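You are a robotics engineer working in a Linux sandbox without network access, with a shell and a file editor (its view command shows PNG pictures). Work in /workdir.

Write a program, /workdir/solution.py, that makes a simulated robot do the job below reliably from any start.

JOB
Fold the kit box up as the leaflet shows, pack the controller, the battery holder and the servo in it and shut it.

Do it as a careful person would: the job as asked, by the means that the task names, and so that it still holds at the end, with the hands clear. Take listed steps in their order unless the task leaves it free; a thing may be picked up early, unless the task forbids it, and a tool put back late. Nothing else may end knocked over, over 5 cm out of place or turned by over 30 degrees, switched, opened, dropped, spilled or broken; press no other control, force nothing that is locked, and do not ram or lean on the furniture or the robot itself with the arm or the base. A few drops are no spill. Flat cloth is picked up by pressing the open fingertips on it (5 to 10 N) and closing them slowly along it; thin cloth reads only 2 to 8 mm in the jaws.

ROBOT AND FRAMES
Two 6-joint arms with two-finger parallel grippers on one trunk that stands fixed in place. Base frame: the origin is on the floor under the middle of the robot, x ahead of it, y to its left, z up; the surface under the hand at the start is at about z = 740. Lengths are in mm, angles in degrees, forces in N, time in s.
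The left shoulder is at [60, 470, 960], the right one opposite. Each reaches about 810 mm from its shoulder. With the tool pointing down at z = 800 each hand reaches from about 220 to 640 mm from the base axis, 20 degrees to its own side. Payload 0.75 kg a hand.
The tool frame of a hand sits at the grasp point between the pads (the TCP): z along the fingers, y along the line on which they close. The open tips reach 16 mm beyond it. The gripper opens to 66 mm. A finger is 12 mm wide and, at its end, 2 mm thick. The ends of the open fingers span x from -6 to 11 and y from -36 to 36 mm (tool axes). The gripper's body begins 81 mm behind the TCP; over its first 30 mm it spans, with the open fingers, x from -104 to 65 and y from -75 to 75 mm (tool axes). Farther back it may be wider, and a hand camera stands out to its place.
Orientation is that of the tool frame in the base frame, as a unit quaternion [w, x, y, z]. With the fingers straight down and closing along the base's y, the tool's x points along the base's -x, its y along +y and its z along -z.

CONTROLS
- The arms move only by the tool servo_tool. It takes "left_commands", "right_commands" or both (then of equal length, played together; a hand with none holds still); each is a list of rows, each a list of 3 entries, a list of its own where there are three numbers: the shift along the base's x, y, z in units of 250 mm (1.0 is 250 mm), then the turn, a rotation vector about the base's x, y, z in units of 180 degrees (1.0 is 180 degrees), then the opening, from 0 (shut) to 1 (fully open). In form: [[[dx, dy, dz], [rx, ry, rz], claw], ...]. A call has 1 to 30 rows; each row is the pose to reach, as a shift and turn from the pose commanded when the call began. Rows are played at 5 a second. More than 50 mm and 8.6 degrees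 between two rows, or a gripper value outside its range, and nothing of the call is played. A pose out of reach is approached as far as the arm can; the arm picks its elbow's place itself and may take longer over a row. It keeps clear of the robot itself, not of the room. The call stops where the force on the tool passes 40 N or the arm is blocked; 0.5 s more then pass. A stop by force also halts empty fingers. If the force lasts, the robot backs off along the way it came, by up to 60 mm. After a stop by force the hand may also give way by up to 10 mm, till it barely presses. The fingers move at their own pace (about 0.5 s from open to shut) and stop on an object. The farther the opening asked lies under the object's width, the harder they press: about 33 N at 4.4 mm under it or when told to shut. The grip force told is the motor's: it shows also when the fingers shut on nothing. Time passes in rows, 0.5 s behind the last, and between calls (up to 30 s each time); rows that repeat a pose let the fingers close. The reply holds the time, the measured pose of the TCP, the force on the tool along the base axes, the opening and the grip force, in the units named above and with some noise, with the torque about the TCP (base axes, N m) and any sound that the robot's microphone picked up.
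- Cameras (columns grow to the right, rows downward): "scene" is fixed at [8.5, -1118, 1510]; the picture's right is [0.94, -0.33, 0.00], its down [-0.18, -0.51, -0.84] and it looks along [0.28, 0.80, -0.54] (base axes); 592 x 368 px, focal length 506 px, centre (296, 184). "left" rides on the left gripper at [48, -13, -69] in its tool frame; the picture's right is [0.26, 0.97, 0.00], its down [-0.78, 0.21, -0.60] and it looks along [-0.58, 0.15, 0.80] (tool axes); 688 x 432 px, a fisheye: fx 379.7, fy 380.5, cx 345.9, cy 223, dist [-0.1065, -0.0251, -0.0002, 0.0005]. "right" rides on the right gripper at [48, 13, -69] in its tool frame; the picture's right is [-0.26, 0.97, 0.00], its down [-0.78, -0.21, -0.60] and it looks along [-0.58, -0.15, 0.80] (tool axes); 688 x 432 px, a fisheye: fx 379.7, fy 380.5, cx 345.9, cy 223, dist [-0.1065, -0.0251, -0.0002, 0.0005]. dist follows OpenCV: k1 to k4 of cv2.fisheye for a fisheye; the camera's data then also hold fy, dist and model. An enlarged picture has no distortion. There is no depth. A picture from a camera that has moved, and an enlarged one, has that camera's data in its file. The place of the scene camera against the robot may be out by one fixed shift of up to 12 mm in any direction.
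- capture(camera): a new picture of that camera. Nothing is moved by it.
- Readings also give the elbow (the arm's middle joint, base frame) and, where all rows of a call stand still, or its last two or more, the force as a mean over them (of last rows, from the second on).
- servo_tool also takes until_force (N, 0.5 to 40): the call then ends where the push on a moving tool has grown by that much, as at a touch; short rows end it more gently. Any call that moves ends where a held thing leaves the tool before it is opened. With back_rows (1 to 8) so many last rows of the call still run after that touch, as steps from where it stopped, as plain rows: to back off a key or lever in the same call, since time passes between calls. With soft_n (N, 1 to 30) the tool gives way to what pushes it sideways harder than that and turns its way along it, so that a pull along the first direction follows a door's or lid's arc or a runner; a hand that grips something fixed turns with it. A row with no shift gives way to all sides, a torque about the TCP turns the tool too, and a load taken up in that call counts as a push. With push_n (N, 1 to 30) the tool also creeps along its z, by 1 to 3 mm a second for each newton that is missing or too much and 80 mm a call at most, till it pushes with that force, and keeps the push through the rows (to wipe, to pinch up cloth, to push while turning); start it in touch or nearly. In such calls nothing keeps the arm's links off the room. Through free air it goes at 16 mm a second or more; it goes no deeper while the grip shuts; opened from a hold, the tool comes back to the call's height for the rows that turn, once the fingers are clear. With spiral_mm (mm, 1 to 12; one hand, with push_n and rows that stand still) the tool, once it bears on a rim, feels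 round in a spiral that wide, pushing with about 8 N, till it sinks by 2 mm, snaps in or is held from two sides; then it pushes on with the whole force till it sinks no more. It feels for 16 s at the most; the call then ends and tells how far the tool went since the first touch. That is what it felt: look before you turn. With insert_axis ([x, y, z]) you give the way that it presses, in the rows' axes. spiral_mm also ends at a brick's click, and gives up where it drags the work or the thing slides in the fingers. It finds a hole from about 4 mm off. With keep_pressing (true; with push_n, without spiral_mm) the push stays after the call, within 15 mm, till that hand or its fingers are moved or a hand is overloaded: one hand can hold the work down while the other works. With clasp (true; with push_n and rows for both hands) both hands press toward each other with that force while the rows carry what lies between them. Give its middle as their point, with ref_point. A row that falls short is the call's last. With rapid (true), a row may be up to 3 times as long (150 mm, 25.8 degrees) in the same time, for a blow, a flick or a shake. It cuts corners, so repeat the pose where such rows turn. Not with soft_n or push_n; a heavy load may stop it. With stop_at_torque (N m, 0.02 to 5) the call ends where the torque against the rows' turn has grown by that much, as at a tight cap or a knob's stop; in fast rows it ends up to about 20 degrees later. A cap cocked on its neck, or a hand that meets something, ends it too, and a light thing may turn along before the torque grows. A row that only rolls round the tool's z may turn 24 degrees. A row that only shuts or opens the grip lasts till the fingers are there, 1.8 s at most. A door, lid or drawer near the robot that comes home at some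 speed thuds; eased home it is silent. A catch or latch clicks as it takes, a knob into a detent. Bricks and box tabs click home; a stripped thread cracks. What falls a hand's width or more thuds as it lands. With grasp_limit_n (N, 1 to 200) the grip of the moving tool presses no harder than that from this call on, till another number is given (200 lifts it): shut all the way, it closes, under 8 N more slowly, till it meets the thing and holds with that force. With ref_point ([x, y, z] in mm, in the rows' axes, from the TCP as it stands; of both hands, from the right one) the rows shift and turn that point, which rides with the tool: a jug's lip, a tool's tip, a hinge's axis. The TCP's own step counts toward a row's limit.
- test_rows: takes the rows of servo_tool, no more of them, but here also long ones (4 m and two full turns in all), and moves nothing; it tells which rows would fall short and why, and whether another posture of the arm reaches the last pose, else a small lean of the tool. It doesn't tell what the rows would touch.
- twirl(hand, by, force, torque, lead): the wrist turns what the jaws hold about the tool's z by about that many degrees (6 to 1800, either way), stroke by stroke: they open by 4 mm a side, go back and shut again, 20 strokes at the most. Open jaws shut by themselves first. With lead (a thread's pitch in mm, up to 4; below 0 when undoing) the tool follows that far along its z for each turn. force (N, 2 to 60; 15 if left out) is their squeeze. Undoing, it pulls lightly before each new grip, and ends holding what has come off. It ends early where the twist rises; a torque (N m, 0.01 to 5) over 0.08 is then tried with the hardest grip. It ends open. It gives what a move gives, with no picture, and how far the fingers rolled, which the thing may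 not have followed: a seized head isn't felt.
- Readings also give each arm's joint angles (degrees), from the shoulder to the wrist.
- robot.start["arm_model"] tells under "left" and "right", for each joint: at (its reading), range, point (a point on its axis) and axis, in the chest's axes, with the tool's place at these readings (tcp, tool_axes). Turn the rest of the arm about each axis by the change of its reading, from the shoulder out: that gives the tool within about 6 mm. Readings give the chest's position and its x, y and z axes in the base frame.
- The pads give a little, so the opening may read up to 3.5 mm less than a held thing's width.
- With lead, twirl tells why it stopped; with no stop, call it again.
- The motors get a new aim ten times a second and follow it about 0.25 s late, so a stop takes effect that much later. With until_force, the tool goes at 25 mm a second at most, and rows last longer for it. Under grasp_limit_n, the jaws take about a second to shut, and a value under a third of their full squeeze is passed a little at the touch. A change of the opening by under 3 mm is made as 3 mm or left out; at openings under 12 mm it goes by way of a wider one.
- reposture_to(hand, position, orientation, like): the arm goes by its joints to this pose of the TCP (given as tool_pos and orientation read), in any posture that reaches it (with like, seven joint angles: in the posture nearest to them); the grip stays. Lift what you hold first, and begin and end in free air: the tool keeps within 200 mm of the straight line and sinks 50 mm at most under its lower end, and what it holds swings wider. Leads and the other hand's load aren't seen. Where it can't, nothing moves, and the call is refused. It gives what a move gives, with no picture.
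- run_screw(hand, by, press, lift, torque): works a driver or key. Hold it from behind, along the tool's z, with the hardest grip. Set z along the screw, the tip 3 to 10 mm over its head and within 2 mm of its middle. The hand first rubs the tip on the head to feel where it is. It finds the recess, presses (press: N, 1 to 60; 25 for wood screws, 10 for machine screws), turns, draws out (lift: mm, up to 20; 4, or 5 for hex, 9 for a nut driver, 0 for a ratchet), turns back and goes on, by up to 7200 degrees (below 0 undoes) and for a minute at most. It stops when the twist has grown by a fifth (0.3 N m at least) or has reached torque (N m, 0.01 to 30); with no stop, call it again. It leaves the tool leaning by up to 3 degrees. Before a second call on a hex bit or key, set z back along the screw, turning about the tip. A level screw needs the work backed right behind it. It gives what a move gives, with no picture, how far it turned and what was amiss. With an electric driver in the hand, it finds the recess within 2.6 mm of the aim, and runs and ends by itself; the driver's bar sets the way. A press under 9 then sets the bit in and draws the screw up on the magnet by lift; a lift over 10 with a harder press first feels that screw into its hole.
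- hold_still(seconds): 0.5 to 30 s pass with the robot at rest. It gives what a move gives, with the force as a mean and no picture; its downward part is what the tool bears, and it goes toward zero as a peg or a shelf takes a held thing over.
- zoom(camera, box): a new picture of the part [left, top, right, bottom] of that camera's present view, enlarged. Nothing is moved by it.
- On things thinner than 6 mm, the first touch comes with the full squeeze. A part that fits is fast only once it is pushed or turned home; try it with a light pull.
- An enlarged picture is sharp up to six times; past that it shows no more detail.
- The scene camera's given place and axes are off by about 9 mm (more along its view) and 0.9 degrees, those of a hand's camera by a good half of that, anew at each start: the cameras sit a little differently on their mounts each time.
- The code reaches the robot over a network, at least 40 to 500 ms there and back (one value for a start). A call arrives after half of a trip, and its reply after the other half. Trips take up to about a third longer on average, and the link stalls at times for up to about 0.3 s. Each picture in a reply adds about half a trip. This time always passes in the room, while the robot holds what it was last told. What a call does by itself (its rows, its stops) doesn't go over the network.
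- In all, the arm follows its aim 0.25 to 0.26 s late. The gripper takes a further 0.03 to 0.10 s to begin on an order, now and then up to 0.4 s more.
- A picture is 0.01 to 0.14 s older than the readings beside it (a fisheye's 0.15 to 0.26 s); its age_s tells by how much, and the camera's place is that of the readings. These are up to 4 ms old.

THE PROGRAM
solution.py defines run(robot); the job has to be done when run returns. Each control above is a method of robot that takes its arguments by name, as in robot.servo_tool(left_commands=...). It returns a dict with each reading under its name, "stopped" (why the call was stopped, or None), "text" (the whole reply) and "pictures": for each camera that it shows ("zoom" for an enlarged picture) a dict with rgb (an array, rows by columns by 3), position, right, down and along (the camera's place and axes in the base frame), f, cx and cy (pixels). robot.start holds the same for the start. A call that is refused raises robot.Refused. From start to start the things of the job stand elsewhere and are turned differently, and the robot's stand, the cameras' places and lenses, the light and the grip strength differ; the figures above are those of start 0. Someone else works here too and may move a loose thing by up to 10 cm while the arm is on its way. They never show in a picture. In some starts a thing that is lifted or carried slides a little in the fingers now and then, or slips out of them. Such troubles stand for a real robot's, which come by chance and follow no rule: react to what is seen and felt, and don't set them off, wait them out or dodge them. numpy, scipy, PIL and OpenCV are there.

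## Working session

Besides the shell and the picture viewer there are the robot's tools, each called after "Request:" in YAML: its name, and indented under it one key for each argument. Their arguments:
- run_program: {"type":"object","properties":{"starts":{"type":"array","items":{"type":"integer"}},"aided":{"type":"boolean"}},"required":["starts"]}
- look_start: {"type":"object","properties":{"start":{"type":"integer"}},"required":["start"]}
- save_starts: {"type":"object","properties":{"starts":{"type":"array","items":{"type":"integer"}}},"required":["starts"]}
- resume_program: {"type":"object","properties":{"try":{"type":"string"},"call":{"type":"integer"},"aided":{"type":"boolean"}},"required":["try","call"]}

Start 0 reads:
t: 0.0
left_tool_pos: [322.0, 148.8, 1062.0]
left_orientation: [-0.004, -0.001, 1.0, 0.005]
left_force: [-0.4, 1.3, -0.2]
left_ft_torque: [-0.07, -0.01, 0.0]
left_gripper_width: 65.9
left_finger_force: 0.1
left_joint angles: [50.8, 11.4, 0.0, 74.9, 0.0, 94.5, 50.8]
left_elbow: [134.1, 379.0, 1241.9]
right_tool_pos: [331.3, -124.6, 1041.8]
right_orientation: [-0.004, -0.001, 1.0, -0.005]
right_force: [-0.2, -0.2, -0.2]
right_ft_torque: [0.05, -0.06, 0.01]
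right_gripper_width: 65.9
right_finger_force: 0.1
right_joint angles: [51.8, 16.4, 0.0, 71.6, 0.0, 92.8, 51.7]
right_elbow: [148.0, -357.9, 1231.0]
chest position: [0.1, -0.2, 960.0]
chest axes: [[1.0, 0.0004, 0.0], [-0.0004, 1.0, 0.0], [0.0, 0.0, 1.0]]
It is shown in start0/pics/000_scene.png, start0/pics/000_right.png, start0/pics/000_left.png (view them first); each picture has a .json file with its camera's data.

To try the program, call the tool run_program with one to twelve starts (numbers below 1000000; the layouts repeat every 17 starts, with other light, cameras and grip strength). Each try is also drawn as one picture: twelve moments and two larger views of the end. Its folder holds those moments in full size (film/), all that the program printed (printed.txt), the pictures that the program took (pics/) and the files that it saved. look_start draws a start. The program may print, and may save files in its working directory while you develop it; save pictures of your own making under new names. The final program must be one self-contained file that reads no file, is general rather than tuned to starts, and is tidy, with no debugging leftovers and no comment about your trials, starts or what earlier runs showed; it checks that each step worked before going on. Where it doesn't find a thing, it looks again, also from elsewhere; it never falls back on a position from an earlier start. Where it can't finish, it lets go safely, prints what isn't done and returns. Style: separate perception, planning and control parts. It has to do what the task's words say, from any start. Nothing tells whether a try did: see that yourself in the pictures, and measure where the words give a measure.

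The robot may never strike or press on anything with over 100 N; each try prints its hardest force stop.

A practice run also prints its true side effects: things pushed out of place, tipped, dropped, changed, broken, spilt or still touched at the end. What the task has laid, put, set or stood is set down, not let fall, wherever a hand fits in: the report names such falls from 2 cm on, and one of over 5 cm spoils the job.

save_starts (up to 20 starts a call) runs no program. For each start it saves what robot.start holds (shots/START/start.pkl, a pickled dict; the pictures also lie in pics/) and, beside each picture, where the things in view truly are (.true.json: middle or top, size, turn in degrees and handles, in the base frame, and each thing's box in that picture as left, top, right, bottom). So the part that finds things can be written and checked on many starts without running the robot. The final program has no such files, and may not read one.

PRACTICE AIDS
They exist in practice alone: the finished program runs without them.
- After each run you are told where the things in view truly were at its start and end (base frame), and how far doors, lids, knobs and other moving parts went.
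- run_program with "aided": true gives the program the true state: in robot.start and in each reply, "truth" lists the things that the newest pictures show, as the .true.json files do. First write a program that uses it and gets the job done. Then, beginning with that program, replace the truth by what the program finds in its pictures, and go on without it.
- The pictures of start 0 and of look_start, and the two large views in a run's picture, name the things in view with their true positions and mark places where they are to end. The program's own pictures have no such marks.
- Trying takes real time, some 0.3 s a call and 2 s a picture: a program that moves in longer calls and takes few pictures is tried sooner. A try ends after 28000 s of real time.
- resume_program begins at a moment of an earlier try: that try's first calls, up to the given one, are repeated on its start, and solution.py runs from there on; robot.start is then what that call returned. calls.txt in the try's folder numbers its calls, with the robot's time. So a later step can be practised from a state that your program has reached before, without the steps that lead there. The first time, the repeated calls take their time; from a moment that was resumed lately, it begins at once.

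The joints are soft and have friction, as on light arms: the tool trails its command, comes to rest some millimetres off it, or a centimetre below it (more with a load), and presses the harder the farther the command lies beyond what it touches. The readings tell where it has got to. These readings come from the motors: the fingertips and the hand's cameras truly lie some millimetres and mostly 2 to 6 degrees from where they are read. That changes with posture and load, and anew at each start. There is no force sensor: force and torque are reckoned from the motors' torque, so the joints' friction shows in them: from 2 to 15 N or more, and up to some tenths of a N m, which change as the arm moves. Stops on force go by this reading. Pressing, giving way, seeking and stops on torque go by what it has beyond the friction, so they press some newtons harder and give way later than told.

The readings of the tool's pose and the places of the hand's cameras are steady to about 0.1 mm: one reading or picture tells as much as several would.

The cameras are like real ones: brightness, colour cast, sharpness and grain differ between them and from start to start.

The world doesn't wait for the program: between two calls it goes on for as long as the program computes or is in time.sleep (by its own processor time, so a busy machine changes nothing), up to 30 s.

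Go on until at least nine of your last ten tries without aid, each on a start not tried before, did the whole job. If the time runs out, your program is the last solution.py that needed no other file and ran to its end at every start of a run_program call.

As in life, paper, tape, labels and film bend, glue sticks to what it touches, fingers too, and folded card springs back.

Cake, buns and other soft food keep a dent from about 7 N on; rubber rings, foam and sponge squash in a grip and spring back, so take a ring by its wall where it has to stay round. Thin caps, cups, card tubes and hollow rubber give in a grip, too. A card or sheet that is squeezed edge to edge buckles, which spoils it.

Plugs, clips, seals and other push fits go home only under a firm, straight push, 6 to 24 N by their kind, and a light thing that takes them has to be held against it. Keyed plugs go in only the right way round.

```bash
cd /workdir; ls -laR . | head -50; cat start0/pics/*.json; nproc; free -g; python3 -c "import cv2, scipy, numpy; print(cv2.__version__, scipy.__version__, numpy.__version__)"; pip list 2>/dev/null
```

```text
.:
total 16
drwxr-xr-x  4 agent agent 4096 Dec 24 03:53 .
drwxr-xr-x 22 root  root  4096 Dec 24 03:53 ..
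drwxr-xr-x  2 agent agent 4096 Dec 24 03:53 pics
drwxr-xr-x  3 agent agent 4096 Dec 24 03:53 start0

./pics:
total 8
drwxr-xr-x 2 agent agent 4096 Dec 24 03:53 .
drwxr-xr-x 4 agent agent 4096 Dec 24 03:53 ..

./start0:
total 12
drwxr-xr-x 3 agent agent 4096 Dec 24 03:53 .
drwxr-xr-x 4 agent agent 4096 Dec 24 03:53 ..
drwxr-xr-x 2 agent agent 4096 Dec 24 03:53 pics

./start0/pics:
total 1144
drwxr-xr-x 2 agent agent   4096 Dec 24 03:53 .
drwxr-xr-x 3 agent agent   4096 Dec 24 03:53 ..
-rw-r--r-- 1 agent agent    271 Jan  1  1970 000_left.json
-rw-r--r-- 1 agent agent 464638 Jan  1  1970 000_left.png
-rw-r--r-- 1 agent agent    276 Jan  1  1970 000_right.json
-rw-r--r-- 1 agent agent 389044 Jan  1  1970 000_right.png
-rw-r--r-- 1 agent agent    196 Jan  1  1970 000_scene.json
-rw-r--r-- 1 agent agent 291571 Jan  1  1970 000_scene.png
{"position": [275.0, 134.4, 1131.5], "right": [-0.257, 0.9663, 0.0121], "down": [0.7804, 0.2002, 0.5924], "along": [0.57, 0.1617, -0.8055], "f": 379.7, "cx": 345.9, "cy": 223.0, "fy": 380.5, "dist": [-0.1065, -0.0251, -0.0002, 0.0005], "model": "fisheye", "age_s": 0.214}{"position": [284.4, -111.4, 1111.7], "right": [0.2543, 0.9671, -0.0115], "down": [0.7806, -0.1982, 0.5927], "along": [0.571, -0.1597, -0.8053], "f": 379.7, "cx": 345.9, "cy": 223.0, "fy": 380.5, "dist": [-0.1065, -0.0251, -0.0002, 0.0005], "model": "fisheye", "age_s": 0.219}{"position": [8.5, -1118.0, 1510.0], "right": [0.9431, -0.3325, 0.0], "down": [-0.1786, -0.5067, -0.8434], "along": [0.2804, 0.7954, -0.5373], "f": 505.5, "cx": 296.0, "cy": 184.0, "age_s": 0.127}2
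               total        used        free      shared  buff/cache   available
Mem:               3           0           3           0           0           3
Swap:              0           0           0
4.12.0 1.16.1 2.3.5
```

View /workdir/start0/pics/000_scene.png

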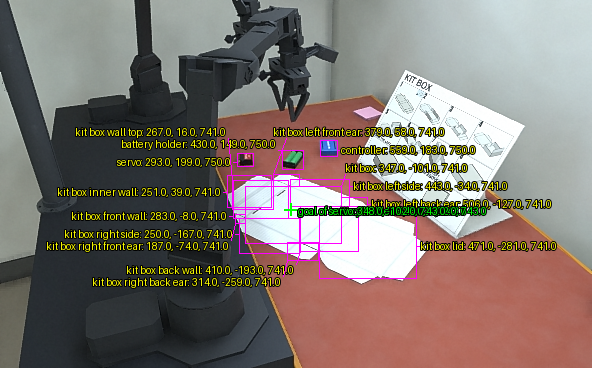

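View /workdir/start0/pics/000_right.png

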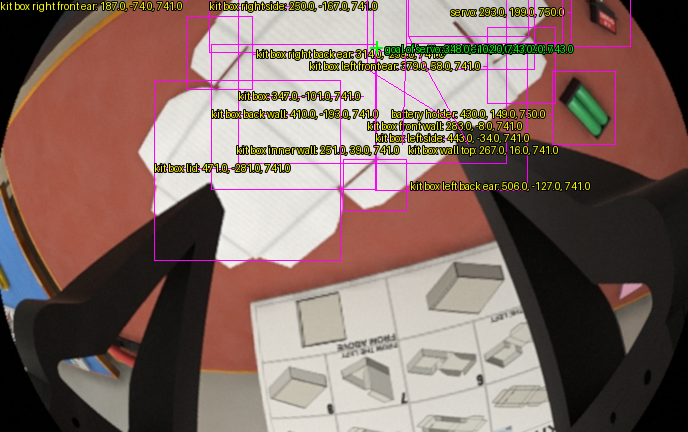

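View /workdir/start0/pics/000_left.png

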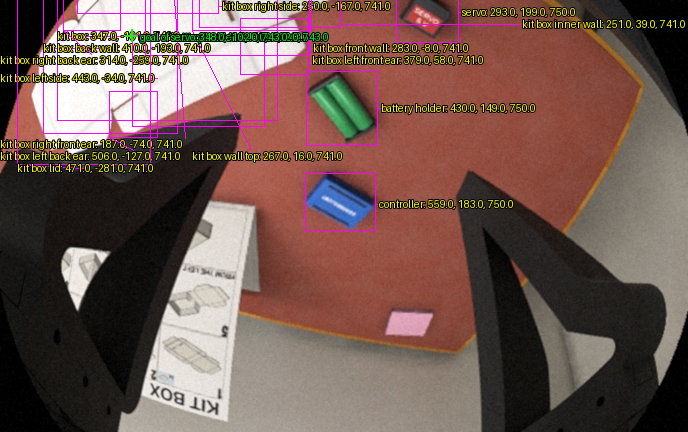

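Request:
save_starts:
  starts: [0,1,2,3,4,5,6,7,8,9,10,11,12,13,14,15,16]

```text
shots/0: start.pkl, pics/000_scene.true.json, pics/000_right.true.json, pics/000_left.true.json
shots/1: start.pkl, pics/000_scene.true.json, pics/000_right.true.json, pics/000_left.true.json
shots/2: start.pkl, pics/000_scene.true.json, pics/000_right.true.json, pics/000_left.true.json
shots/3: start.pkl, pics/000_scene.true.json, pics/000_right.true.json, pics/000_left.true.json
shots/4: start.pkl, pics/000_scene.true.json, pics/000_right.true.json, pics/000_left.true.json
shots/5: start.pkl, pics/000_scene.true.json, pics/000_right.true.json, pics/000_left.true.json
shots/6: start.pkl, pics/000_scene.true.json, pics/000_right.true.json, pics/000_left.true.json
shots/7: start.pkl, pics/000_scene.true.json, pics/000_right.true.json, pics/000_left.true.json
shots/8: start.pkl, pics/000_scene.true.json, pics/000_right.true.json, pics/000_left.true.json
shots/9: start.pkl, pics/000_scene.true.json, pics/000_right.true.json, pics/000_left.true.json
shots/10: start.pkl, pics/000_scene.true.json, pics/000_right.true.json, pics/000_left.true.json
shots/11: start.pkl, pics/000_scene.true.json, pics/000_right.true.json, pics/000_left.true.json
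shots/12: start.pkl, pics/000_scene.true.json, pics/000_right.true.json, pics/000_left.true.json
shots/13: start.pkl, pics/000_scene.true.json, pics/000_right.true.json, pics/000_left.true.json
shots/14: start.pkl, pics/000_scene.true.json, pics/000_right.true.json, pics/000_left.true.json
shots/15: start.pkl, pics/000_scene.true.json, pics/000_right.true.json, pics/000_left.true.json
shots/16: start.pkl, pics/000_scene.true.json, pics/000_right.true.json, pics/000_left.true.json
```

```bash
cd /workdir; ls -R shots | head -40; for f in shots/0/pics/*.true.json; do echo $f; cat $f; echo; done
```

```text
shots:
0
1
10
11
12
13
14
15
16
2
3
4
5
6
7
8
9

shots/0:
pics
start.pkl

shots/0/pics:
000_left.json
000_left.png
000_left.true.json
000_right.json
000_right.png
000_right.true.json
000_scene.json
000_scene.png
000_scene.true.json

shots/1:
pics
start.pkl

shots/1/pics:
000_left.json
shots/0/pics/000_left.true.json
{"time_s": 0.0, "things": [{"name": "kit box", "centre": [347.0, -101.0, 741.0], "size": [183.0, 173.0, 3.0], "yaw": -146.0, "tilt": 0, "foot_top_z": [740.0, 743.0], "box": [57, -93, 277, 120]}, {"name": "controller", "centre": [559.0, 183.0, 750.0], "size": [74.0, 50.0, 20.0], "yaw": -108.0, "tilt": 0, "foot_top_z": [740.0, 760.0], "box": [305, 173, 375, 230]}, {"name": "kit box inside", "top": [348.0, -102.0, 743.0], "size": [156.0, 136.0], "yaw": -146.0}, {"name": "battery holder", "centre": [430.0, 149.0, 750.0], "size": [76.0, 40.0, 20.0], "yaw": 51.0, "tilt": 0, "foot_top_z": [740.0, 760.0], "box": [306, 71, 377, 145]}, {"name": "servo", "centre": [293.0, 199.0, 750.0], "size": [54.0, 45.0, 20.0], "yaw": 78.0, "tilt": 0, "foot_top_z": [740.0, 760.0], "box": [396, -15, 458, 42]}, {"name": "kit box right side", "centre": [250.0, -167.0, 741.0], "moves":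 "turns", "axis": [-0.57, 0.82, 0.0], "pivot": [271.0, -152.0, 741.0], "now": 0.0, "shut_open": [90.0, 0.0], "box": [77, -101, 218, 13]}, {"name": "kit box back wall", "centre": [410.0, -193.0, 741.0], "moves": "turns", "axis": [-0.82, -0.57, 0.0], "pivot": [396.0, -172.0, 741.0], "now": -0.0, "shut_open": [90.0, 0.0], "box": [43, -36, 177, 133]}, {"name": "kit box front wall", "centre": [283.0, -8.0, 741.0], "moves": "turns", "axis": [0.82, 0.57, 0.0], "pivot": [298.0, -29.0, 741.0], "now": -0.0, "shut_open": [90.0, 0.0], "box": [145, -106, 309, 55]}, {"name": "kit box right back ear", "centre": [314.0, -259.0, 741.0], "handles": [[329.0, -275.0, 741.0]], "moves": "turns", "axis": [-0.82, -0.57, 0.0], "pivot": [297.0, -236.0, 741.0], "now": 0.0, "shut_open": [90.0, 0.0], "box": [63, -35, 120, 30]}, {"name": "kit box left side", "centre": [443.0, -34.0, 741.0], "moves": "turns", "axis": [0.57, -0.82, 0.0], "pivot": [422.0, -49.0, 741.0], "now": 0.0, "shut_open": [90.0, 0.0], "box": [132, 34, 264, 126]}, {"name": "kit box left front ear", "centre": [379.0, 58.0, 741.0], "handles": [[358.0, 71.0, 741.0]], "moves": "turns", "axis": [0.82, 0.57, 0.0], "pivot": [397.0, 35.0, 741.0], "now": -0.0, "shut_open": [90.0, 0.0], "box": [240, 18, 308, 74]}, {"name": "kit box right front ear", "centre": [187.0, -74.0, 741.0], "handles": [[177.0, -53.0, 741.0]], "moves": "turns", "axis": [0.82, 0.57, 0.0], "pivot": [203.0, -99.0, 741.0], "now": -0.0, "shut_open": [90.0, 0.0], "box": [169, -113, 255, -64]}, {"name": "kit box wall top", "centre": [267.0, 16.0, 741.0], "moves": "turns", "axis": [0.82, 0.57, 0.0], "pivot": [269.0, 13.0, 741.0], "now": -0.0, "shut_open": [90.0, 0.0], "box": [192, -105, 311, 30]}, {"name": "kit box inner wall", "centre": [251.0, 39.0, 741.0], "handles": [[241.0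, 53.0, 741.0]], "moves": "turns", "axis": [0.82, 0.57, 0.0], "pivot": [265.0, 18.0, 741.0], "now": -0.0, "shut_open": [90.0, 0.0], "box": [199, -112, 340, 27]}, {"name": "kit box left back ear", "centre": [506.0, -127.0, 741.0], "handles": [[510.0, -150.0, 741.0]], "moves": "turns", "axis": [-0.82, -0.57, 0.0], "pivot": [491.0, -103.0, 741.0], "now": 0.0, "shut_open": [90.0, 0.0], "box": [109, 91, 157, 137]}, {"name": "kit box lid", "centre": [471.0, -281.0, 741.0], "moves": "turns", "axis": [-0.82, -0.57, 0.0], "pivot": [425.0, -214.0, 741.0], "now": 0.0, "shut_open": [90.0, 0.0], "box": [17, -15, 150, 164]}]}
shots/0/pics/000_right.true.json
{"time_s": 0.0, "things": [{"name": "kit box", "centre": [347.0, -101.0, 741.0], "size": [183.0, 173.0, 3.0], "yaw": -146.0, "tilt": 0, "foot_top_z": [740.0, 743.0], "box": [238, -57, 506, 163]}, {"name": "controller", "centre": [559.0, 183.0, 750.0], "size": [74.0, 50.0, 20.0], "yaw": -108.0, "tilt": 0, "foot_top_z": [740.0, 760.0]}, {"name": "kit box inside", "top": [348.0, -102.0, 743.0], "size": [156.0, 136.0], "yaw": -146.0}, {"name": "battery holder", "centre": [430.0, 149.0, 750.0], "size": [76.0, 40.0, 20.0], "yaw": 51.0, "tilt": 0, "foot_top_z": [740.0, 760.0], "box": [552, 71, 615, 144]}, {"name": "servo", "centre": [293.0, 199.0, 750.0], "size": [54.0, 45.0, 20.0], "yaw": 78.0, "tilt": 0, "foot_top_z": [740.0, 760.0], "box": [571, -18, 630, 46]}, {"name": "kit box right side", "centre": [250.0, -167.0, 741.0], "moves": "turns", "axis": [-0.57, 0.82, 0.0], "pivot": [271.0, -152.0, 741.0], "now": 0.0, "shut_open": [90.0, 0.0], "box": [209, -85, 373, 52]}, {"name": "kit box back wall", "centre": [410.0, -193.0, 741.0], "moves": "turns", "axis": [-0.82, -0.57, 0.0], "pivot": [396.0, -172.0, 741.0], "now": -0.0, "shut_open":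 [90.0, 0.0], "box": [211, 44, 376, 189]}, {"name": "kit box front wall", "centre": [283.0, -8.0, 741.0], "moves": "turns", "axis": [0.82, 0.57, 0.0], "pivot": [298.0, -29.0, 741.0], "now": -0.0, "shut_open": [90.0, 0.0], "box": [367, -88, 534, 69]}, {"name": "kit box right back ear", "centre": [314.0, -259.0, 741.0], "handles": [[329.0, -275.0, 741.0]], "moves": "turns", "axis": [-0.82, -0.57, 0.0], "pivot": [297.0, -236.0, 741.0], "now": 0.0, "shut_open": [90.0, 0.0], "box": [187, 16, 252, 89]}, {"name": "kit box left side", "centre": [443.0, -34.0, 741.0], "moves": "turns", "axis": [0.57, -0.82, 0.0], "pivot": [422.0, -49.0, 741.0], "now": 0.0, "shut_open": [90.0, 0.0], "box": [375, 51, 527, 190]}, {"name": "kit box left front ear", "centre": [379.0, 58.0, 741.0], "handles": [[358.0, 71.0, 741.0]], "moves": "turns", "axis": [0.82, 0.57, 0.0], "pivot": [397.0, 35.0, 741.0], "now": -0.0, "shut_open": [90.0, 0.0], "box": [487, 27, 555, 103]}, {"name": "kit box right front ear", "centre": [187.0, -74.0, 741.0], "handles": [[177.0, -53.0, 741.0]], "moves": "turns", "axis": [0.82, 0.57, 0.0], "pivot": [203.0, -99.0, 741.0], "now": -0.0, "shut_open": [90.0, 0.0], "box": [330, -100, 415, -58]}, {"name": "kit box wall top", "centre": [267.0, 16.0, 741.0], "moves": "turns", "axis": [0.82, 0.57, 0.0], "pivot": [269.0, 13.0, 741.0], "now": -0.0, "shut_open": [90.0, 0.0], "box": [408, -85, 528, 36]}, {"name": "kit box inner wall", "centre": [251.0, 39.0, 741.0], "handles": [[241.0, 53.0, 741.0]], "moves": "turns", "axis": [0.82, 0.57, 0.0], "pivot": [265.0, 18.0, 741.0], "now": -0.0, "shut_open": [90.0, 0.0], "box": [406, -103, 562, 43]}, {"name": "kit box left back ear", "centre": [506.0, -127.0, 741.0], "handles": [[510.0, -150.0, 741.0]], "moves": "turns", "axis": [-0.82, -0.57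, 0.0], "pivot": [491.0, -103.0, 741.0], "now": 0.0, "shut_open": [90.0, 0.0], "box": [343, 159, 406, 210]}, {"name": "kit box lid", "centre": [471.0, -281.0, 741.0], "moves": "turns", "axis": [-0.82, -0.57, 0.0], "pivot": [425.0, -214.0, 741.0], "now": 0.0, "shut_open": [90.0, 0.0], "box": [154, 80, 340, 260]}]}
shots/0/pics/000_scene.true.json
{"time_s": 0.0, "things": [{"name": "kit box", "centre": [347.0, -101.0, 741.0], "size": [183.0, 173.0, 3.0], "yaw": -146.0, "tilt": 0, "foot_top_z": [740.0, 743.0], "box": [245, 186, 341, 243]}, {"name": "controller", "centre": [559.0, 183.0, 750.0], "size": [74.0, 50.0, 20.0], "yaw": -108.0, "tilt": 0, "foot_top_z": [740.0, 760.0], "box": [320, 140, 337, 156]}, {"name": "kit box inside", "top": [348.0, -102.0, 743.0], "size": [156.0, 136.0], "yaw": -146.0}, {"name": "battery holder", "centre": [430.0, 149.0, 750.0], "size": [76.0, 40.0, 20.0], "yaw": 51.0, "tilt": 0, "foot_top_z": [740.0, 760.0], "box": [282, 150, 303, 169]}, {"name": "servo", "centre": [293.0, 199.0, 750.0], "size": [54.0, 45.0, 20.0], "yaw": 78.0, "tilt": 0, "foot_top_z": [740.0, 760.0], "box": [237, 153, 253, 166]}, {"name": "kit box right side", "centre": [250.0, -167.0, 741.0], "moves": "turns", "axis": [-0.57, 0.82, 0.0], "pivot": [271.0, -152.0, 741.0], "now": 0.0, "shut_open": [90.0, 0.0], "box": [239, 218, 299, 253]}, {"name": "kit box back wall", "centre": [410.0, -193.0, 741.0], "moves": "turns", "axis": [-0.82, -0.57, 0.0], "pivot": [396.0, -172.0, 741.0], "now": -0.0, "shut_open": [90.0, 0.0], "box": [300, 206, 358, 251]}, {"name": "kit box front wall", "centre": [283.0, -8.0, 741.0], "moves": "turns", "axis": [0.82, 0.57, 0.0], "pivot": [298.0, -29.0, 741.0], "now": -0.0, "shut_open": [90.0, 0.0], "box": [233, 180, 288, 218]}, {"name": "kit box right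 back ear", "centre": [314.0, -259.0, 741.0], "handles": [[329.0, -275.0, 741.0]], "moves": "turns", "axis": [-0.82, -0.57, 0.0], "pivot": [297.0, -236.0, 741.0], "now": 0.0, "shut_open": [90.0, 0.0], "box": [287, 242, 318, 260]}, {"name": "kit box left side", "centre": [443.0, -34.0, 741.0], "moves": "turns", "axis": [0.57, -0.82, 0.0], "pivot": [422.0, -49.0, 741.0], "now": 0.0, "shut_open": [90.0, 0.0], "box": [290, 179, 349, 206]}, {"name": "kit box left front ear", "centre": [379.0, 58.0, 741.0], "handles": [[358.0, 71.0, 741.0]], "moves": "turns", "axis": [0.82, 0.57, 0.0], "pivot": [397.0, 35.0, 741.0], "now": -0.0, "shut_open": [90.0, 0.0], "box": [273, 174, 299, 186]}, {"name": "kit box right front ear", "centre": [187.0, -74.0, 741.0], "handles": [[177.0, -53.0, 741.0]], "moves": "turns", "axis": [0.82, 0.57, 0.0], "pivot": [203.0, -99.0, 741.0], "now": -0.0, "shut_open": [90.0, 0.0], "box": [235, 214, 245, 223]}, {"name": "kit box wall top", "centre": [267.0, 16.0, 741.0], "moves": "turns", "axis": [0.82, 0.57, 0.0], "pivot": [269.0, 13.0, 741.0], "now": -0.0, "shut_open": [90.0, 0.0], "box": [232, 180, 273, 209]}, {"name": "kit box inner wall", "centre": [251.0, 39.0, 741.0], "handles": [[241.0, 53.0, 741.0]], "moves": "turns", "axis": [0.82, 0.57, 0.0], "pivot": [265.0, 18.0, 741.0], "now": -0.0, "shut_open": [90.0, 0.0], "box": [227, 175, 271, 207]}, {"name": "kit box left back ear", "centre": [506.0, -127.0, 741.0], "handles": [[510.0, -150.0, 741.0]], "moves": "turns", "axis": [-0.82, -0.57, 0.0], "pivot": [491.0, -103.0, 741.0], "now": 0.0, "shut_open": [90.0, 0.0], "box": [341, 197, 367, 213]}, {"name": "kit box lid", "centre": [471.0, -281.0, 741.0], "moves": "turns", "axis": [-0.82, -0.57, 0.0], "pivot": [425.0, -214.0, 741.0], "now": 0.0, "shut_open":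 [90.0, 0.0], "box": [319, 214, 416, 278]}]}
```

```bash
cd /workdir; cat > show.py <<'E'
import json,pickle,numpy as np,cv2
ims=[]
for s in range(17):
    th={}
    for c in ['scene','left','right']:
        for t in json.load(open(f'shots/{s}/pics/000_{c}.true.json'))['things']: th[t['name']]=t
    st=pickle.load(open(f'shots/{s}/start.pkl','rb'))
    print(s,[ (n[:7],th[n]['centre'],th[n]['size'],th[n]['yaw']) for n in ['kit box','controller','battery holder','servo'] if n in th], th['kit box inside']['size'],[n for n in th if not n.startswith('kit box') and n not in ['controller','battery holder','servo']])
    print('    ',st['left_tool_pos'],st['right_tool_pos'],st['pictures']['scene']['position'],st['chest position'])
    ims.append(st['pictures']['scene']['rgb'][:,:,::-1])
print(st.keys()); print(st['text']); print(st['arm_model']); print({k:(v if k!='rgb' else v.shape) for k,v in st['pictures']['left'].items()})
ims.append(ims[0]*0)
for k in range(2):
    cv2.imwrite(f'/tmp/m{k}.png',np.vstack([np.hstack(ims[k*9+i*3:k*9+i*3+3]) for i in range(3)]))
E
python3 show.py
```

```text
0 [('kit box', [347.0, -101.0, 741.0], [183.0, 173.0, 3.0], -146.0), ('control', [559.0, 183.0, 750.0], [74.0, 50.0, 20.0], -108.0), ('battery', [430.0, 149.0, 750.0], [76.0, 40.0, 20.0], 51.0), ('servo', [293.0, 199.0, 750.0], [54.0, 45.0, 20.0], 78.0)] [156.0, 136.0] []
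     [322.0, 148.8, 1062.0] [331.3, -124.6, 1041.8] [    8.5 -1118.   1510. ] [0.1, -0.2, 960.0]
1 [('kit box', [337.0, -179.0, 741.0], [183.0, 173.0, 3.0], 155.0), ('control', [532.0, 182.0, 750.0], [74.0, 50.0, 20.0], 60.0), ('battery', [333.0, 274.0, 750.0], [76.0, 40.0, 20.0], -169.0), ('servo', [388.0, 103.0, 750.0], [54.0, 45.0, 20.0], 131.0)] [156.0, 136.0] []
     [402.1, 211.4, 979.8] [329.9, -129.0, 1010.4] [-150.2  422.3 1426.1] [0.1, -0.1, 960.0]
2 [('kit box', [347.0, 2.0, 741.0], [183.0, 173.0, 3.0], 149.0), ('control', [461.0, 247.0, 750.0], [74.0, 50.0, 20.0], -81.0), ('battery', [335.0, 374.0, 750.0], [76.0, 40.0, 20.0], 77.0), ('servo', [294.0, 249.0, 750.0], [54.0, 45.0, 20.0], -82.0)] [156.0, 136.0] []
     [301.3, 375.1, 1052.3] [289.7, -3.6, 997.4] [-227.6  498.6 1889.4] [-0.3, 0.1, 960.1]
3 [('kit box', [393.0, -185.0, 741.0], [183.0, 173.0, 3.0], 153.0), ('control', [292.0, 254.0, 750.0], [74.0, 50.0, 20.0], -154.0), ('battery', [555.0, 142.0, 750.0], [76.0, 40.0, 20.0], 69.0), ('servo', [345.0, 71.0, 750.0], [54.0, 45.0, 20.0], 154.0)] [156.0, 136.0] []
     [355.4, 220.5, 971.1] [340.8, -94.7, 984.4] [   6.2 -821.6 1442.2] [-0.1, 0.2, 960.2]
4 [('kit box', [364.0, -172.0, 741.0], [183.0, 173.0, 3.0], -146.0), ('control', [549.0, 128.0, 750.0], [74.0, 50.0, 20.0], 94.0), ('battery', [304.0, 231.0, 750.0], [76.0, 40.0, 20.0], -88.0), ('servo', [428.0, 54.0, 750.0], [54.0, 45.0, 20.0], -2.0)] [156.0, 136.0] []
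     [335.9, 113.2, 1025.1] [326.7, -135.8, 1005.5] [ 277.8 -823.8 1476.7] [-0.0, -0.1, 960.1]
5 [('kit box', [400.0, -238.0, 741.0], [183.0, 173.0, 3.0], 151.0), ('control', [506.0, -9.0, 750.0], [74.0, 50.0, 20.0], -158.0), ('battery', [338.0, 175.0, 750.0], [76.0, 40.0, 20.0], -144.0), ('servo', [453.0, 95.0, 750.0], [54.0, 45.0, 20.0], -124.0)] [156.0, 136.0] []
     [273.8, 96.7, 1059.4] [307.4, -176.3, 1062.1] [ 209.1  596.7 1359.7] [-0.1, -0.1, 959.8]
6 [('kit box', [341.0, -151.0, 741.0], [183.0, 173.0, 3.0], 161.0), ('control', [565.0, 149.0, 750.0], [74.0, 50.0, 20.0], 47.0), ('battery', [375.0, 138.0, 750.0], [76.0, 40.0, 20.0], 76.0), ('servo', [282.0, 304.0, 750.0], [54.0, 45.0, 20.0], 141.0)] [156.0, 136.0] []
     [323.4, 145.2, 1049.6] [325.8, -139.0, 996.2] [  51.7 -937.  1794.4] [-0.1, -0.1, 960.0]
7 [('kit box', [351.0, -104.0, 741.0], [183.0, 173.0, 3.0], 157.0), ('control', [344.0, 179.0, 750.0], [74.0, 50.0, 20.0], 138.0), ('battery', [517.0, 268.0, 750.0], [76.0, 40.0, 20.0], -95.0), ('servo', [356.0, 290.0, 750.0], [54.0, 45.0, 20.0], -73.0)] [156.0, 136.0] []
     [421.0, 343.2, 996.7] [284.5, -51.1, 946.3] [-110.7  362.7 1547.1] [0.1, -0.2, 959.8]
8 [('kit box', [362.0, -173.0, 741.0], [183.0, 173.0, 3.0], 147.0), ('control', [447.0, 92.0, 750.0], [74.0, 50.0, 20.0], 21.0), ('battery', [294.0, 80.0, 750.0], [76.0, 40.0, 20.0], -84.0), ('servo', [460.0, 180.0, 750.0], [54.0, 45.0, 20.0], -112.0)] [156.0, 136.0] []
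     [275.6, 91.6, 1076.3] [376.3, -182.0, 1007.3] [ -96.7  298.3 1513.3] [0.1, -0.1, 960.1]
9 [('kit box', [403.0, -67.0, 741.0], [183.0, 173.0, 3.0], 149.0), ('control', [574.0, 138.0, 750.0], [74.0, 50.0, 20.0], -57.0), ('battery', [306.0, 254.0, 750.0], [76.0, 40.0, 20.0], 123.0), ('servo', [540.0, 282.0, 750.0], [54.0, 45.0, 20.0], 123.0)] [156.0, 136.0] []
     [390.2, 283.4, 1012.4] [285.9, -47.1, 946.3] [ 300.9 -746.5 1405.4] [-0.1, 0.0, 960.0]
10 [('kit box', [354.0, 13.0, 741.0], [183.0, 173.0, 3.0], 163.0), ('control', [519.0, 284.0, 750.0], [74.0, 50.0, 20.0], -27.0), ('battery', [499.0, 377.0, 750.0], [76.0, 40.0, 20.0], 14.0), ('servo', [282.0, 243.0, 750.0], [54.0, 45.0, 20.0], -48.0)] [156.0, 136.0] []
     [391.1, 414.4, 993.2] [288.6, 14.4, 944.6] [ -216.9 -1189.2  1811.6] [-0.1, -0.1, 960.1]
11 [('kit box', [368.0, -283.0, 741.0], [183.0, 173.0, 3.0], 158.0), ('control', [323.0, 152.0, 750.0], [74.0, 50.0, 20.0], -121.0), ('battery', [471.0, 68.0, 750.0], [76.0, 40.0, 20.0], 7.0), ('servo', [306.0, -27.0, 750.0], [54.0, 45.0, 20.0], -60.0)] [156.0, 136.0] []
     [352.0, 36.2, 978.3] [344.4, -318.1, 1008.7] [ 183.4 -993.7 1336.9] [-0.1, 0.0, 960.1]
12 [('kit box', [299.0, -87.0, 741.0], [183.0, 173.0, 3.0], 175.0), ('control', [420.0, 188.0, 750.0], [74.0, 50.0, 20.0], -179.0), ('battery', [296.0, 191.0, 750.0], [76.0, 40.0, 20.0], 136.0), ('servo', [334.0, 306.0, 750.0], [54.0, 45.0, 20.0], 135.0)] [156.0, 136.0] []
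     [362.3, 311.2, 1037.1] [352.2, -31.9, 996.2] [-234.  -904.5 1615. ] [0.1, -0.1, 960.2]
13 [('kit box', [450.0, -150.0, 741.0], [183.0, 173.0, 3.0], -172.0), ('control', [568.0, 126.0, 750.0], [74.0, 50.0, 20.0], -56.0), ('battery', [332.0, 142.0, 750.0], [76.0, 40.0, 20.0], 161.0), ('servo', [419.0, 123.0, 750.0], [54.0, 45.0, 20.0], 102.0)] [156.0, 136.0] []
     [380.2, 174.2, 995.3] [333.4, -118.4, 1015.8] [ 150.5 -637.6 1554.9] [0.0, 0.0, 960.0]
14 [('kit box', [388.0, -5.0, 741.0], [183.0, 173.0, 3.0], 162.0), ('control', [630.0, 164.0, 750.0], [74.0, 50.0, 20.0], 20.0), ('battery', [434.0, 233.0, 750.0], [76.0, 40.0, 20.0], -120.0), ('servo', [321.0, 323.0, 750.0], [54.0, 45.0, 20.0], 115.0)] [156.0, 136.0] []
     [348.2, 231.5, 1023.3] [352.7, -29.3, 965.3] [  86.1 -712.4 1327.4] [0.1, 0.0, 960.0]
15 [('kit box', [326.0, -215.0, 741.0], [183.0, 173.0, 3.0], -152.0), ('control', [482.0, 69.0, 750.0], [74.0, 50.0, 20.0], -122.0), ('battery', [319.0, 242.0, 750.0], [76.0, 40.0, 20.0], -173.0), ('servo', [372.0, 62.0, 750.0], [54.0, 45.0, 20.0], -17.0)] [156.0, 136.0] ['leaflet']
     [331.7, 125.2, 1053.6] [431.1, -310.1, 989.9] [-142.7  352.  1514.7] [0.1, 0.0, 960.1]
16 [('kit box', [343.0, -264.0, 741.0], [183.0, 173.0, 3.0], 162.0), ('control', [502.0, -17.0, 750.0], [74.0, 50.0, 20.0], -128.0), ('battery', [334.0, 173.0, 750.0], [76.0, 40.0, 20.0], 164.0), ('servo', [388.0, 7.0, 750.0], [54.0, 45.0, 20.0], -43.0)] [156.0, 136.0] []
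     [287.5, 37.0, 1056.9] [406.0, -250.0, 1000.0] [ 260.1  603.3 1396.5] [-0.1, 0.3, 959.9]
dict_keys(['stopped', 'text', 't', 'left_tool_pos', 'left_orientation', 'left_force', 'left_ft_torque', 'left_gripper_width', 'left_finger_force', 'left_joint angles', 'left_elbow', 'right_tool_pos', 'right_orientation', 'right_force', 'right_ft_torque', 'right_gripper_width', 'right_finger_force', 'right_joint angles', 'right_elbow', 'chest position', 'chest axes', 'pictures', 'arm_model'])
t: 0.0
left_tool_pos: [287.5, 37.0, 1056.9]
left_orientation: [-0.003, 0.001, 1.0, 0.005]
left_force: [0.1, 0.7, -0.2]
left_ft_torque: [0.03, 0.0, 0.01]
left_gripper_width: 66.0
left_finger_force: 0.1
left_joint angles: [62.2, 29.3, 0.0, 48.4, 0.1, 103.1, 62.1]
left_elbow: [153.1, 293.8, 1192.0]
right_tool_pos: [406.0, -250.0, 1000.0]
right_orientation: [-0.003, -0.001, 1.0, -0.003]
right_force: [0.2, 0.8, 0.3]
right_ft_torque: [-0.02, -0.03, 0.0]
right_gripper_width: 66.0
right_finger_force: 0.1
right_joint angles: [32.4, 10.9, 0.0, 87.5, 0.0, 82.2, 32.3]
right_elbow: [157.1, -407.9, 1243.1]
chest position: [-0.1, 0.3, 959.9]
chest axes: [[1.0, 0.0, 0.0], [0.0, 1.0, 0.0], [0.0, 0.0, 1.0]]
{'left': {'at': [62.24, 29.3, 0.0, 48.37, 0.13, 103.1, 62.11], 'range': [[-175.0, 175.0], [-104.0, 70.0], [0.0, 0.0], [2.0, 178.0], [-175.0, 175.0], [-105.0, 126.0], [-175.0, 175.0]], 'point': [[60.0, 470.0, -48.1], [60.0, 470.0, 0.0], [60.0, 470.0, 0.0], [152.6, 294.1, 232.5], [243.6, 121.2, 275.2], [289.1, 34.8, 296.5], [288.2, 35.9, 191.8]], 'axis': [[0.0, 0.0, -1.0], [0.8849, 0.4657, 0.0], [0.0, 0.0, 0.0], [0.8849, 0.4657, 0.0], [-0.455, 0.8645, -0.2134], [0.8852, 0.4653, -0.0022], [0.0083, -0.011, 0.9999]], 'slides': [False, False, False, False, False, False, False], 'tcp': [287.5, 37.0, 96.8], 'tool_axes':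 [[-1.0, 0.002, 0.0075], [0.002, 0.9999, 0.011], [-0.0075, 0.011, -0.9999]]}, 'right': {'at': [32.44, 10.89, 0.0, 87.47, 0.01, 82.2, 32.3], 'range': [[-175.0, 175.0], [-104.0, 70.0], [0.0, 0.0], [2.0, 178.0], [-175.0, 175.0], [-105.0, 126.0], [-175.0, 175.0]], 'point': [[60.0, -470.0, -48.0], [60.0, -470.0, 0.0], [60.0, -470.0, 0.0], [157.2, -408.2, 283.3], [324.2, -302.1, 254.3], [407.7, -249.0, 239.7], [406.8, -249.5, 135.0]], 'axis': [[0.0, 0.0, 1.0], [-0.5364, 0.844, 0.0], [0.0, 0.0, 0.0], [-0.5364, 0.844, 0.0], [0.835, 0.5307, -0.1454], [-0.5364, 0.844, 0.0002], [-0.0083, -0.0051, -1.0]], 'slides': [False, False, False, False, False, False, False], 'tcp': [406.1, -250.0, 40.0], 'tool_axes': [[-1.0, -0.0016, 0.0076], [-0.0016, 1.0, -0.005], [-0.0075, -0.0051, -1.0]]}}
{'position': array([ 239.9,   24.4, 1126.5]), 'right': array([-0.2526,  0.9675,  0.013 ]), 'down': array([0.7811, 0.1959, 0.5929]), 'along': array([ 0.5711,  0.1598, -0.8051]), 'f': 379.7, 'cx': 345.9, 'cy': 223.0, 'fy': 380.5, 'dist': array([-0.1065, -0.0251, -0.0002,  0.0005]), 'model': 'fisheye', 'age_s': 0.228, 'rgb': (432, 688, 3)}
```

View /tmp/m0.png

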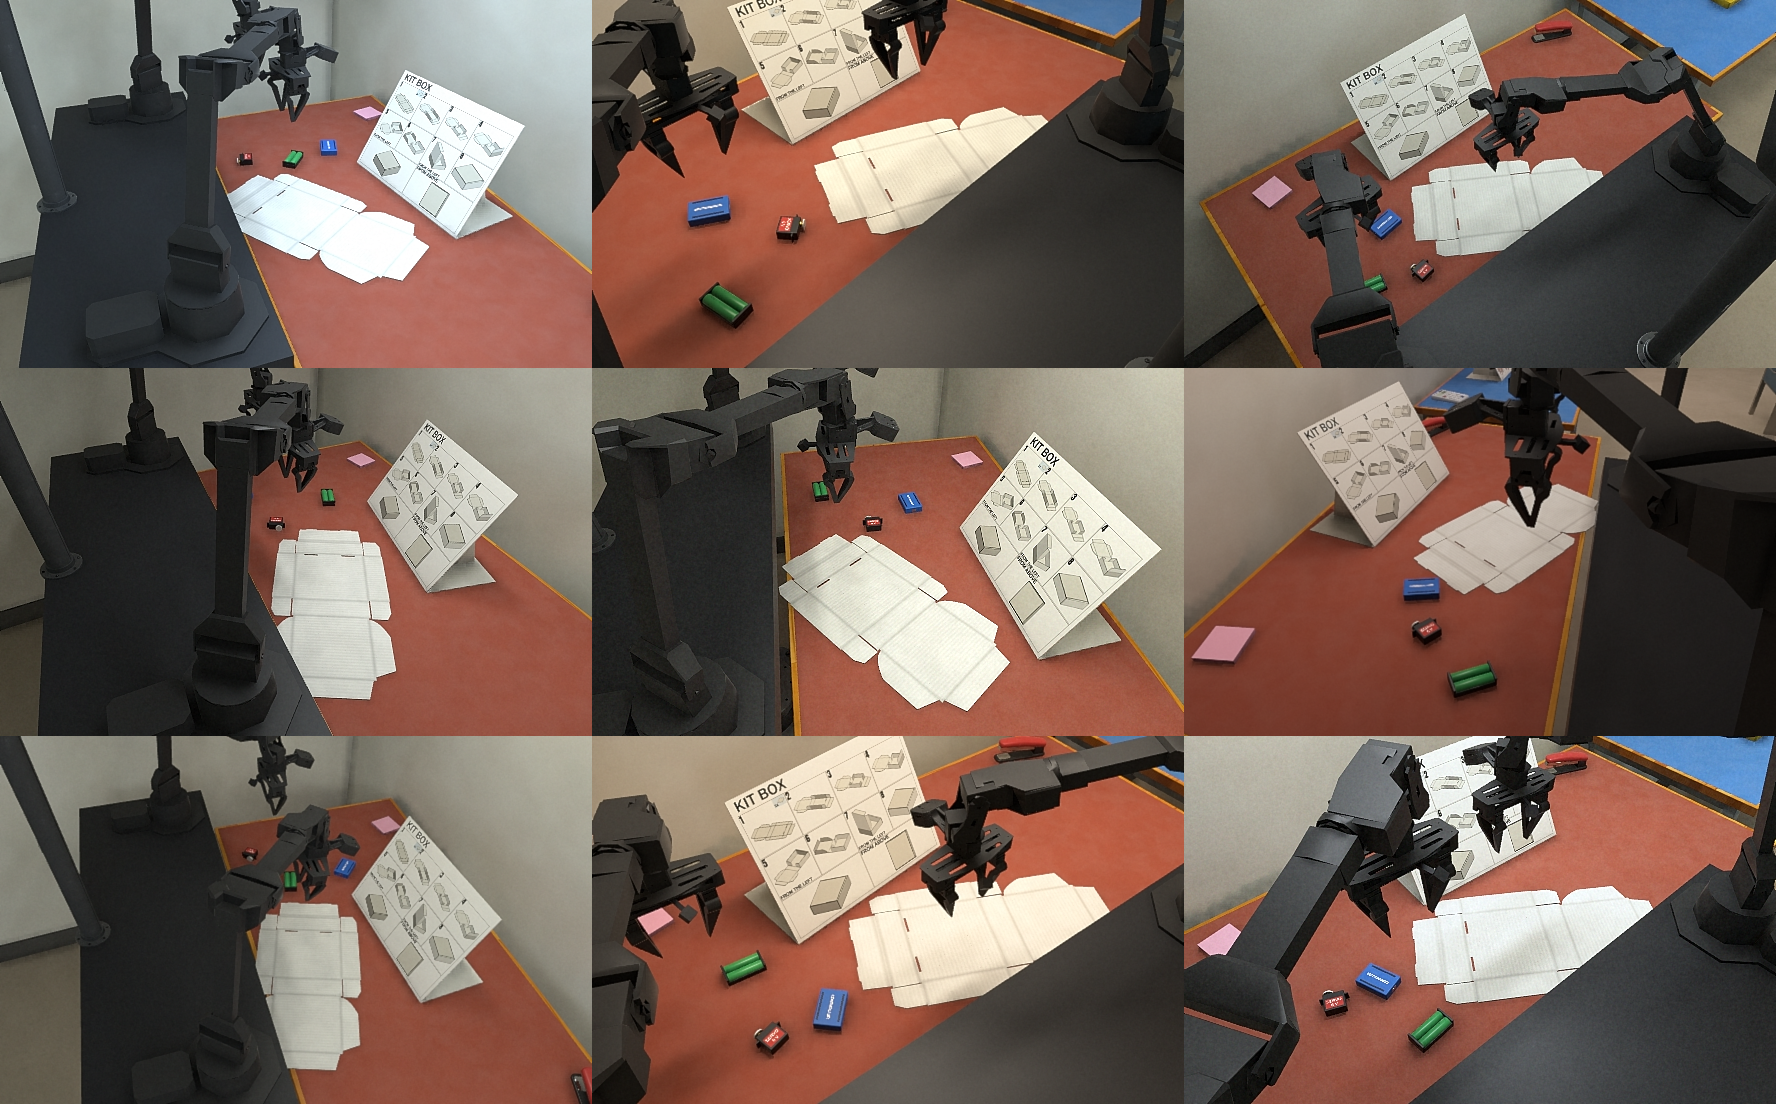

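View /tmp/m1.png

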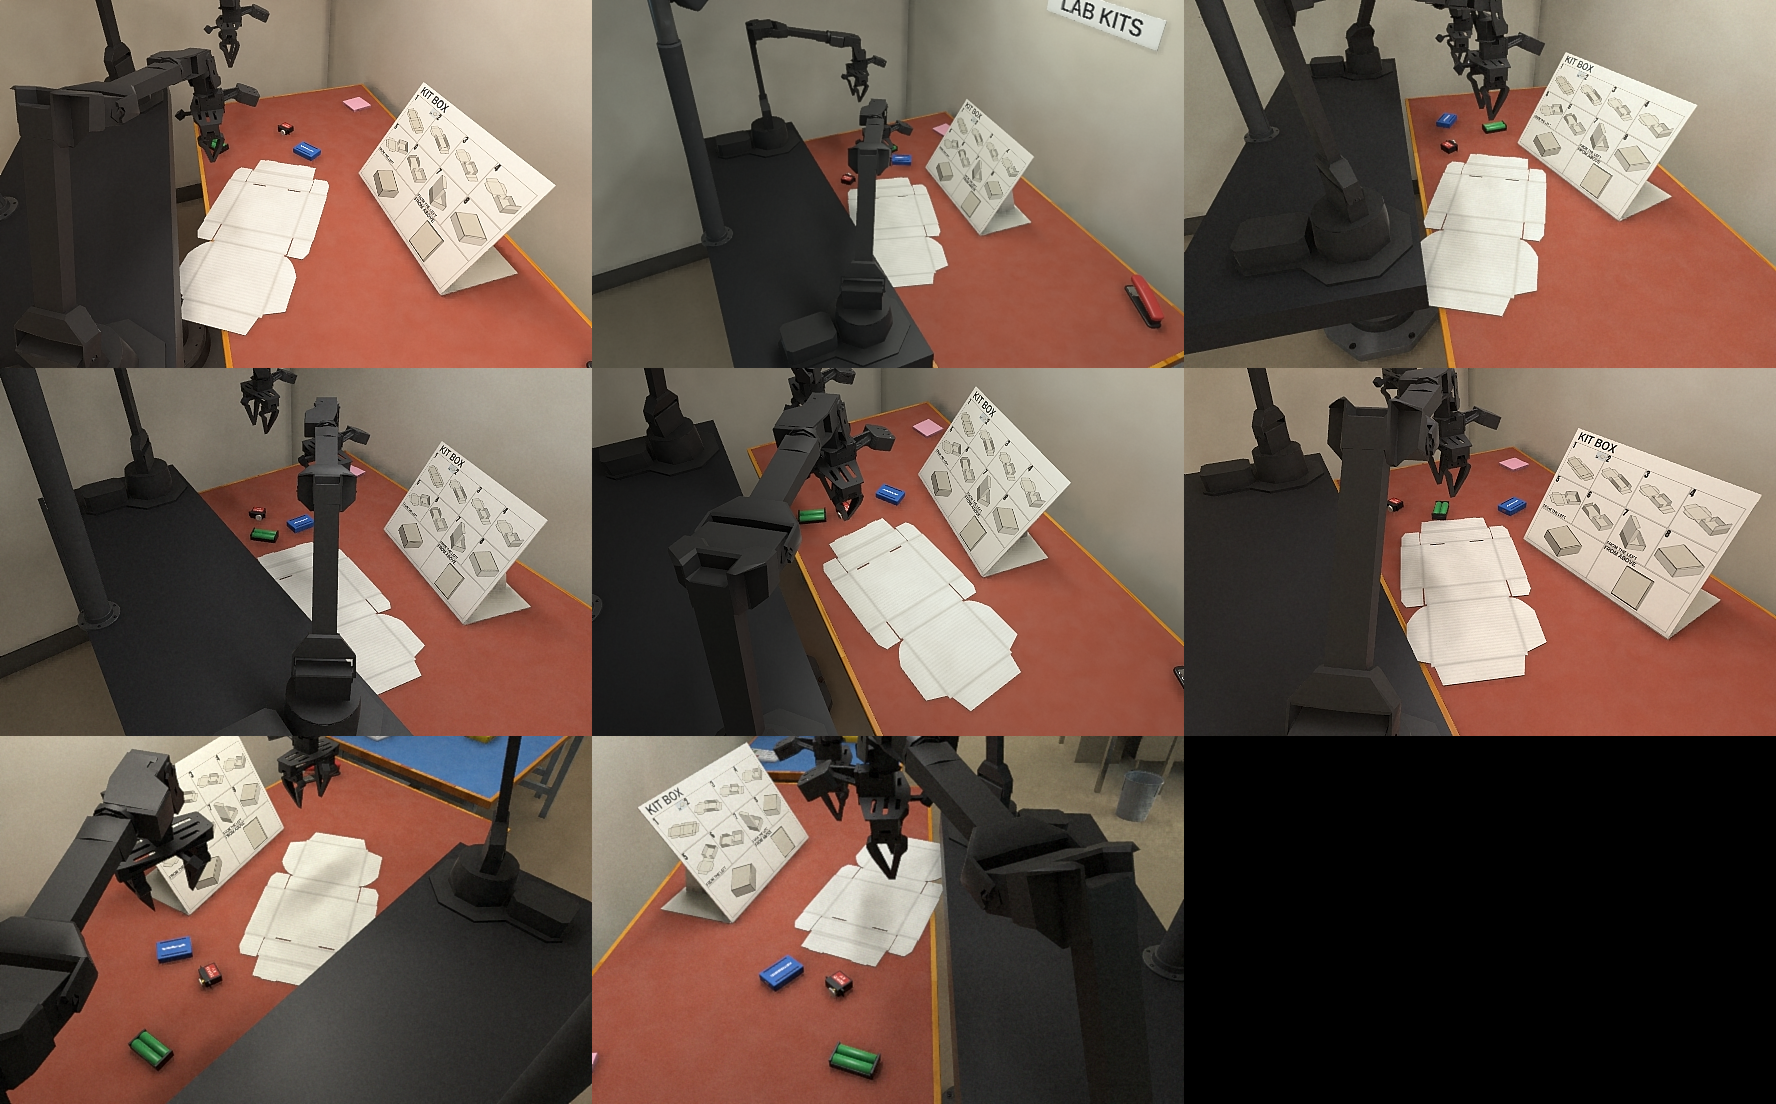

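```bash
cd /workdir; cat > solution.py <<'E'
import numpy as np, cv2
def run(robot):
    for i,b in enumerate([[130,0,260,100],[230,0,360,100],[150,70,280,170],[240,50,370,150],[170,120,300,220]]):
        r=robot.zoom(camera='scene',box=b)
        p=r['pictures']['zoom']; print(p['rgb'].shape, r['text'])
        cv2.imwrite(f'z{i}.png',p['rgb'][:,:,::-1])
    print(robot.start.get('truth'))
    print([a for a in dir(robot) if not a.startswith('_')])
E
```

```text
(no output)
```

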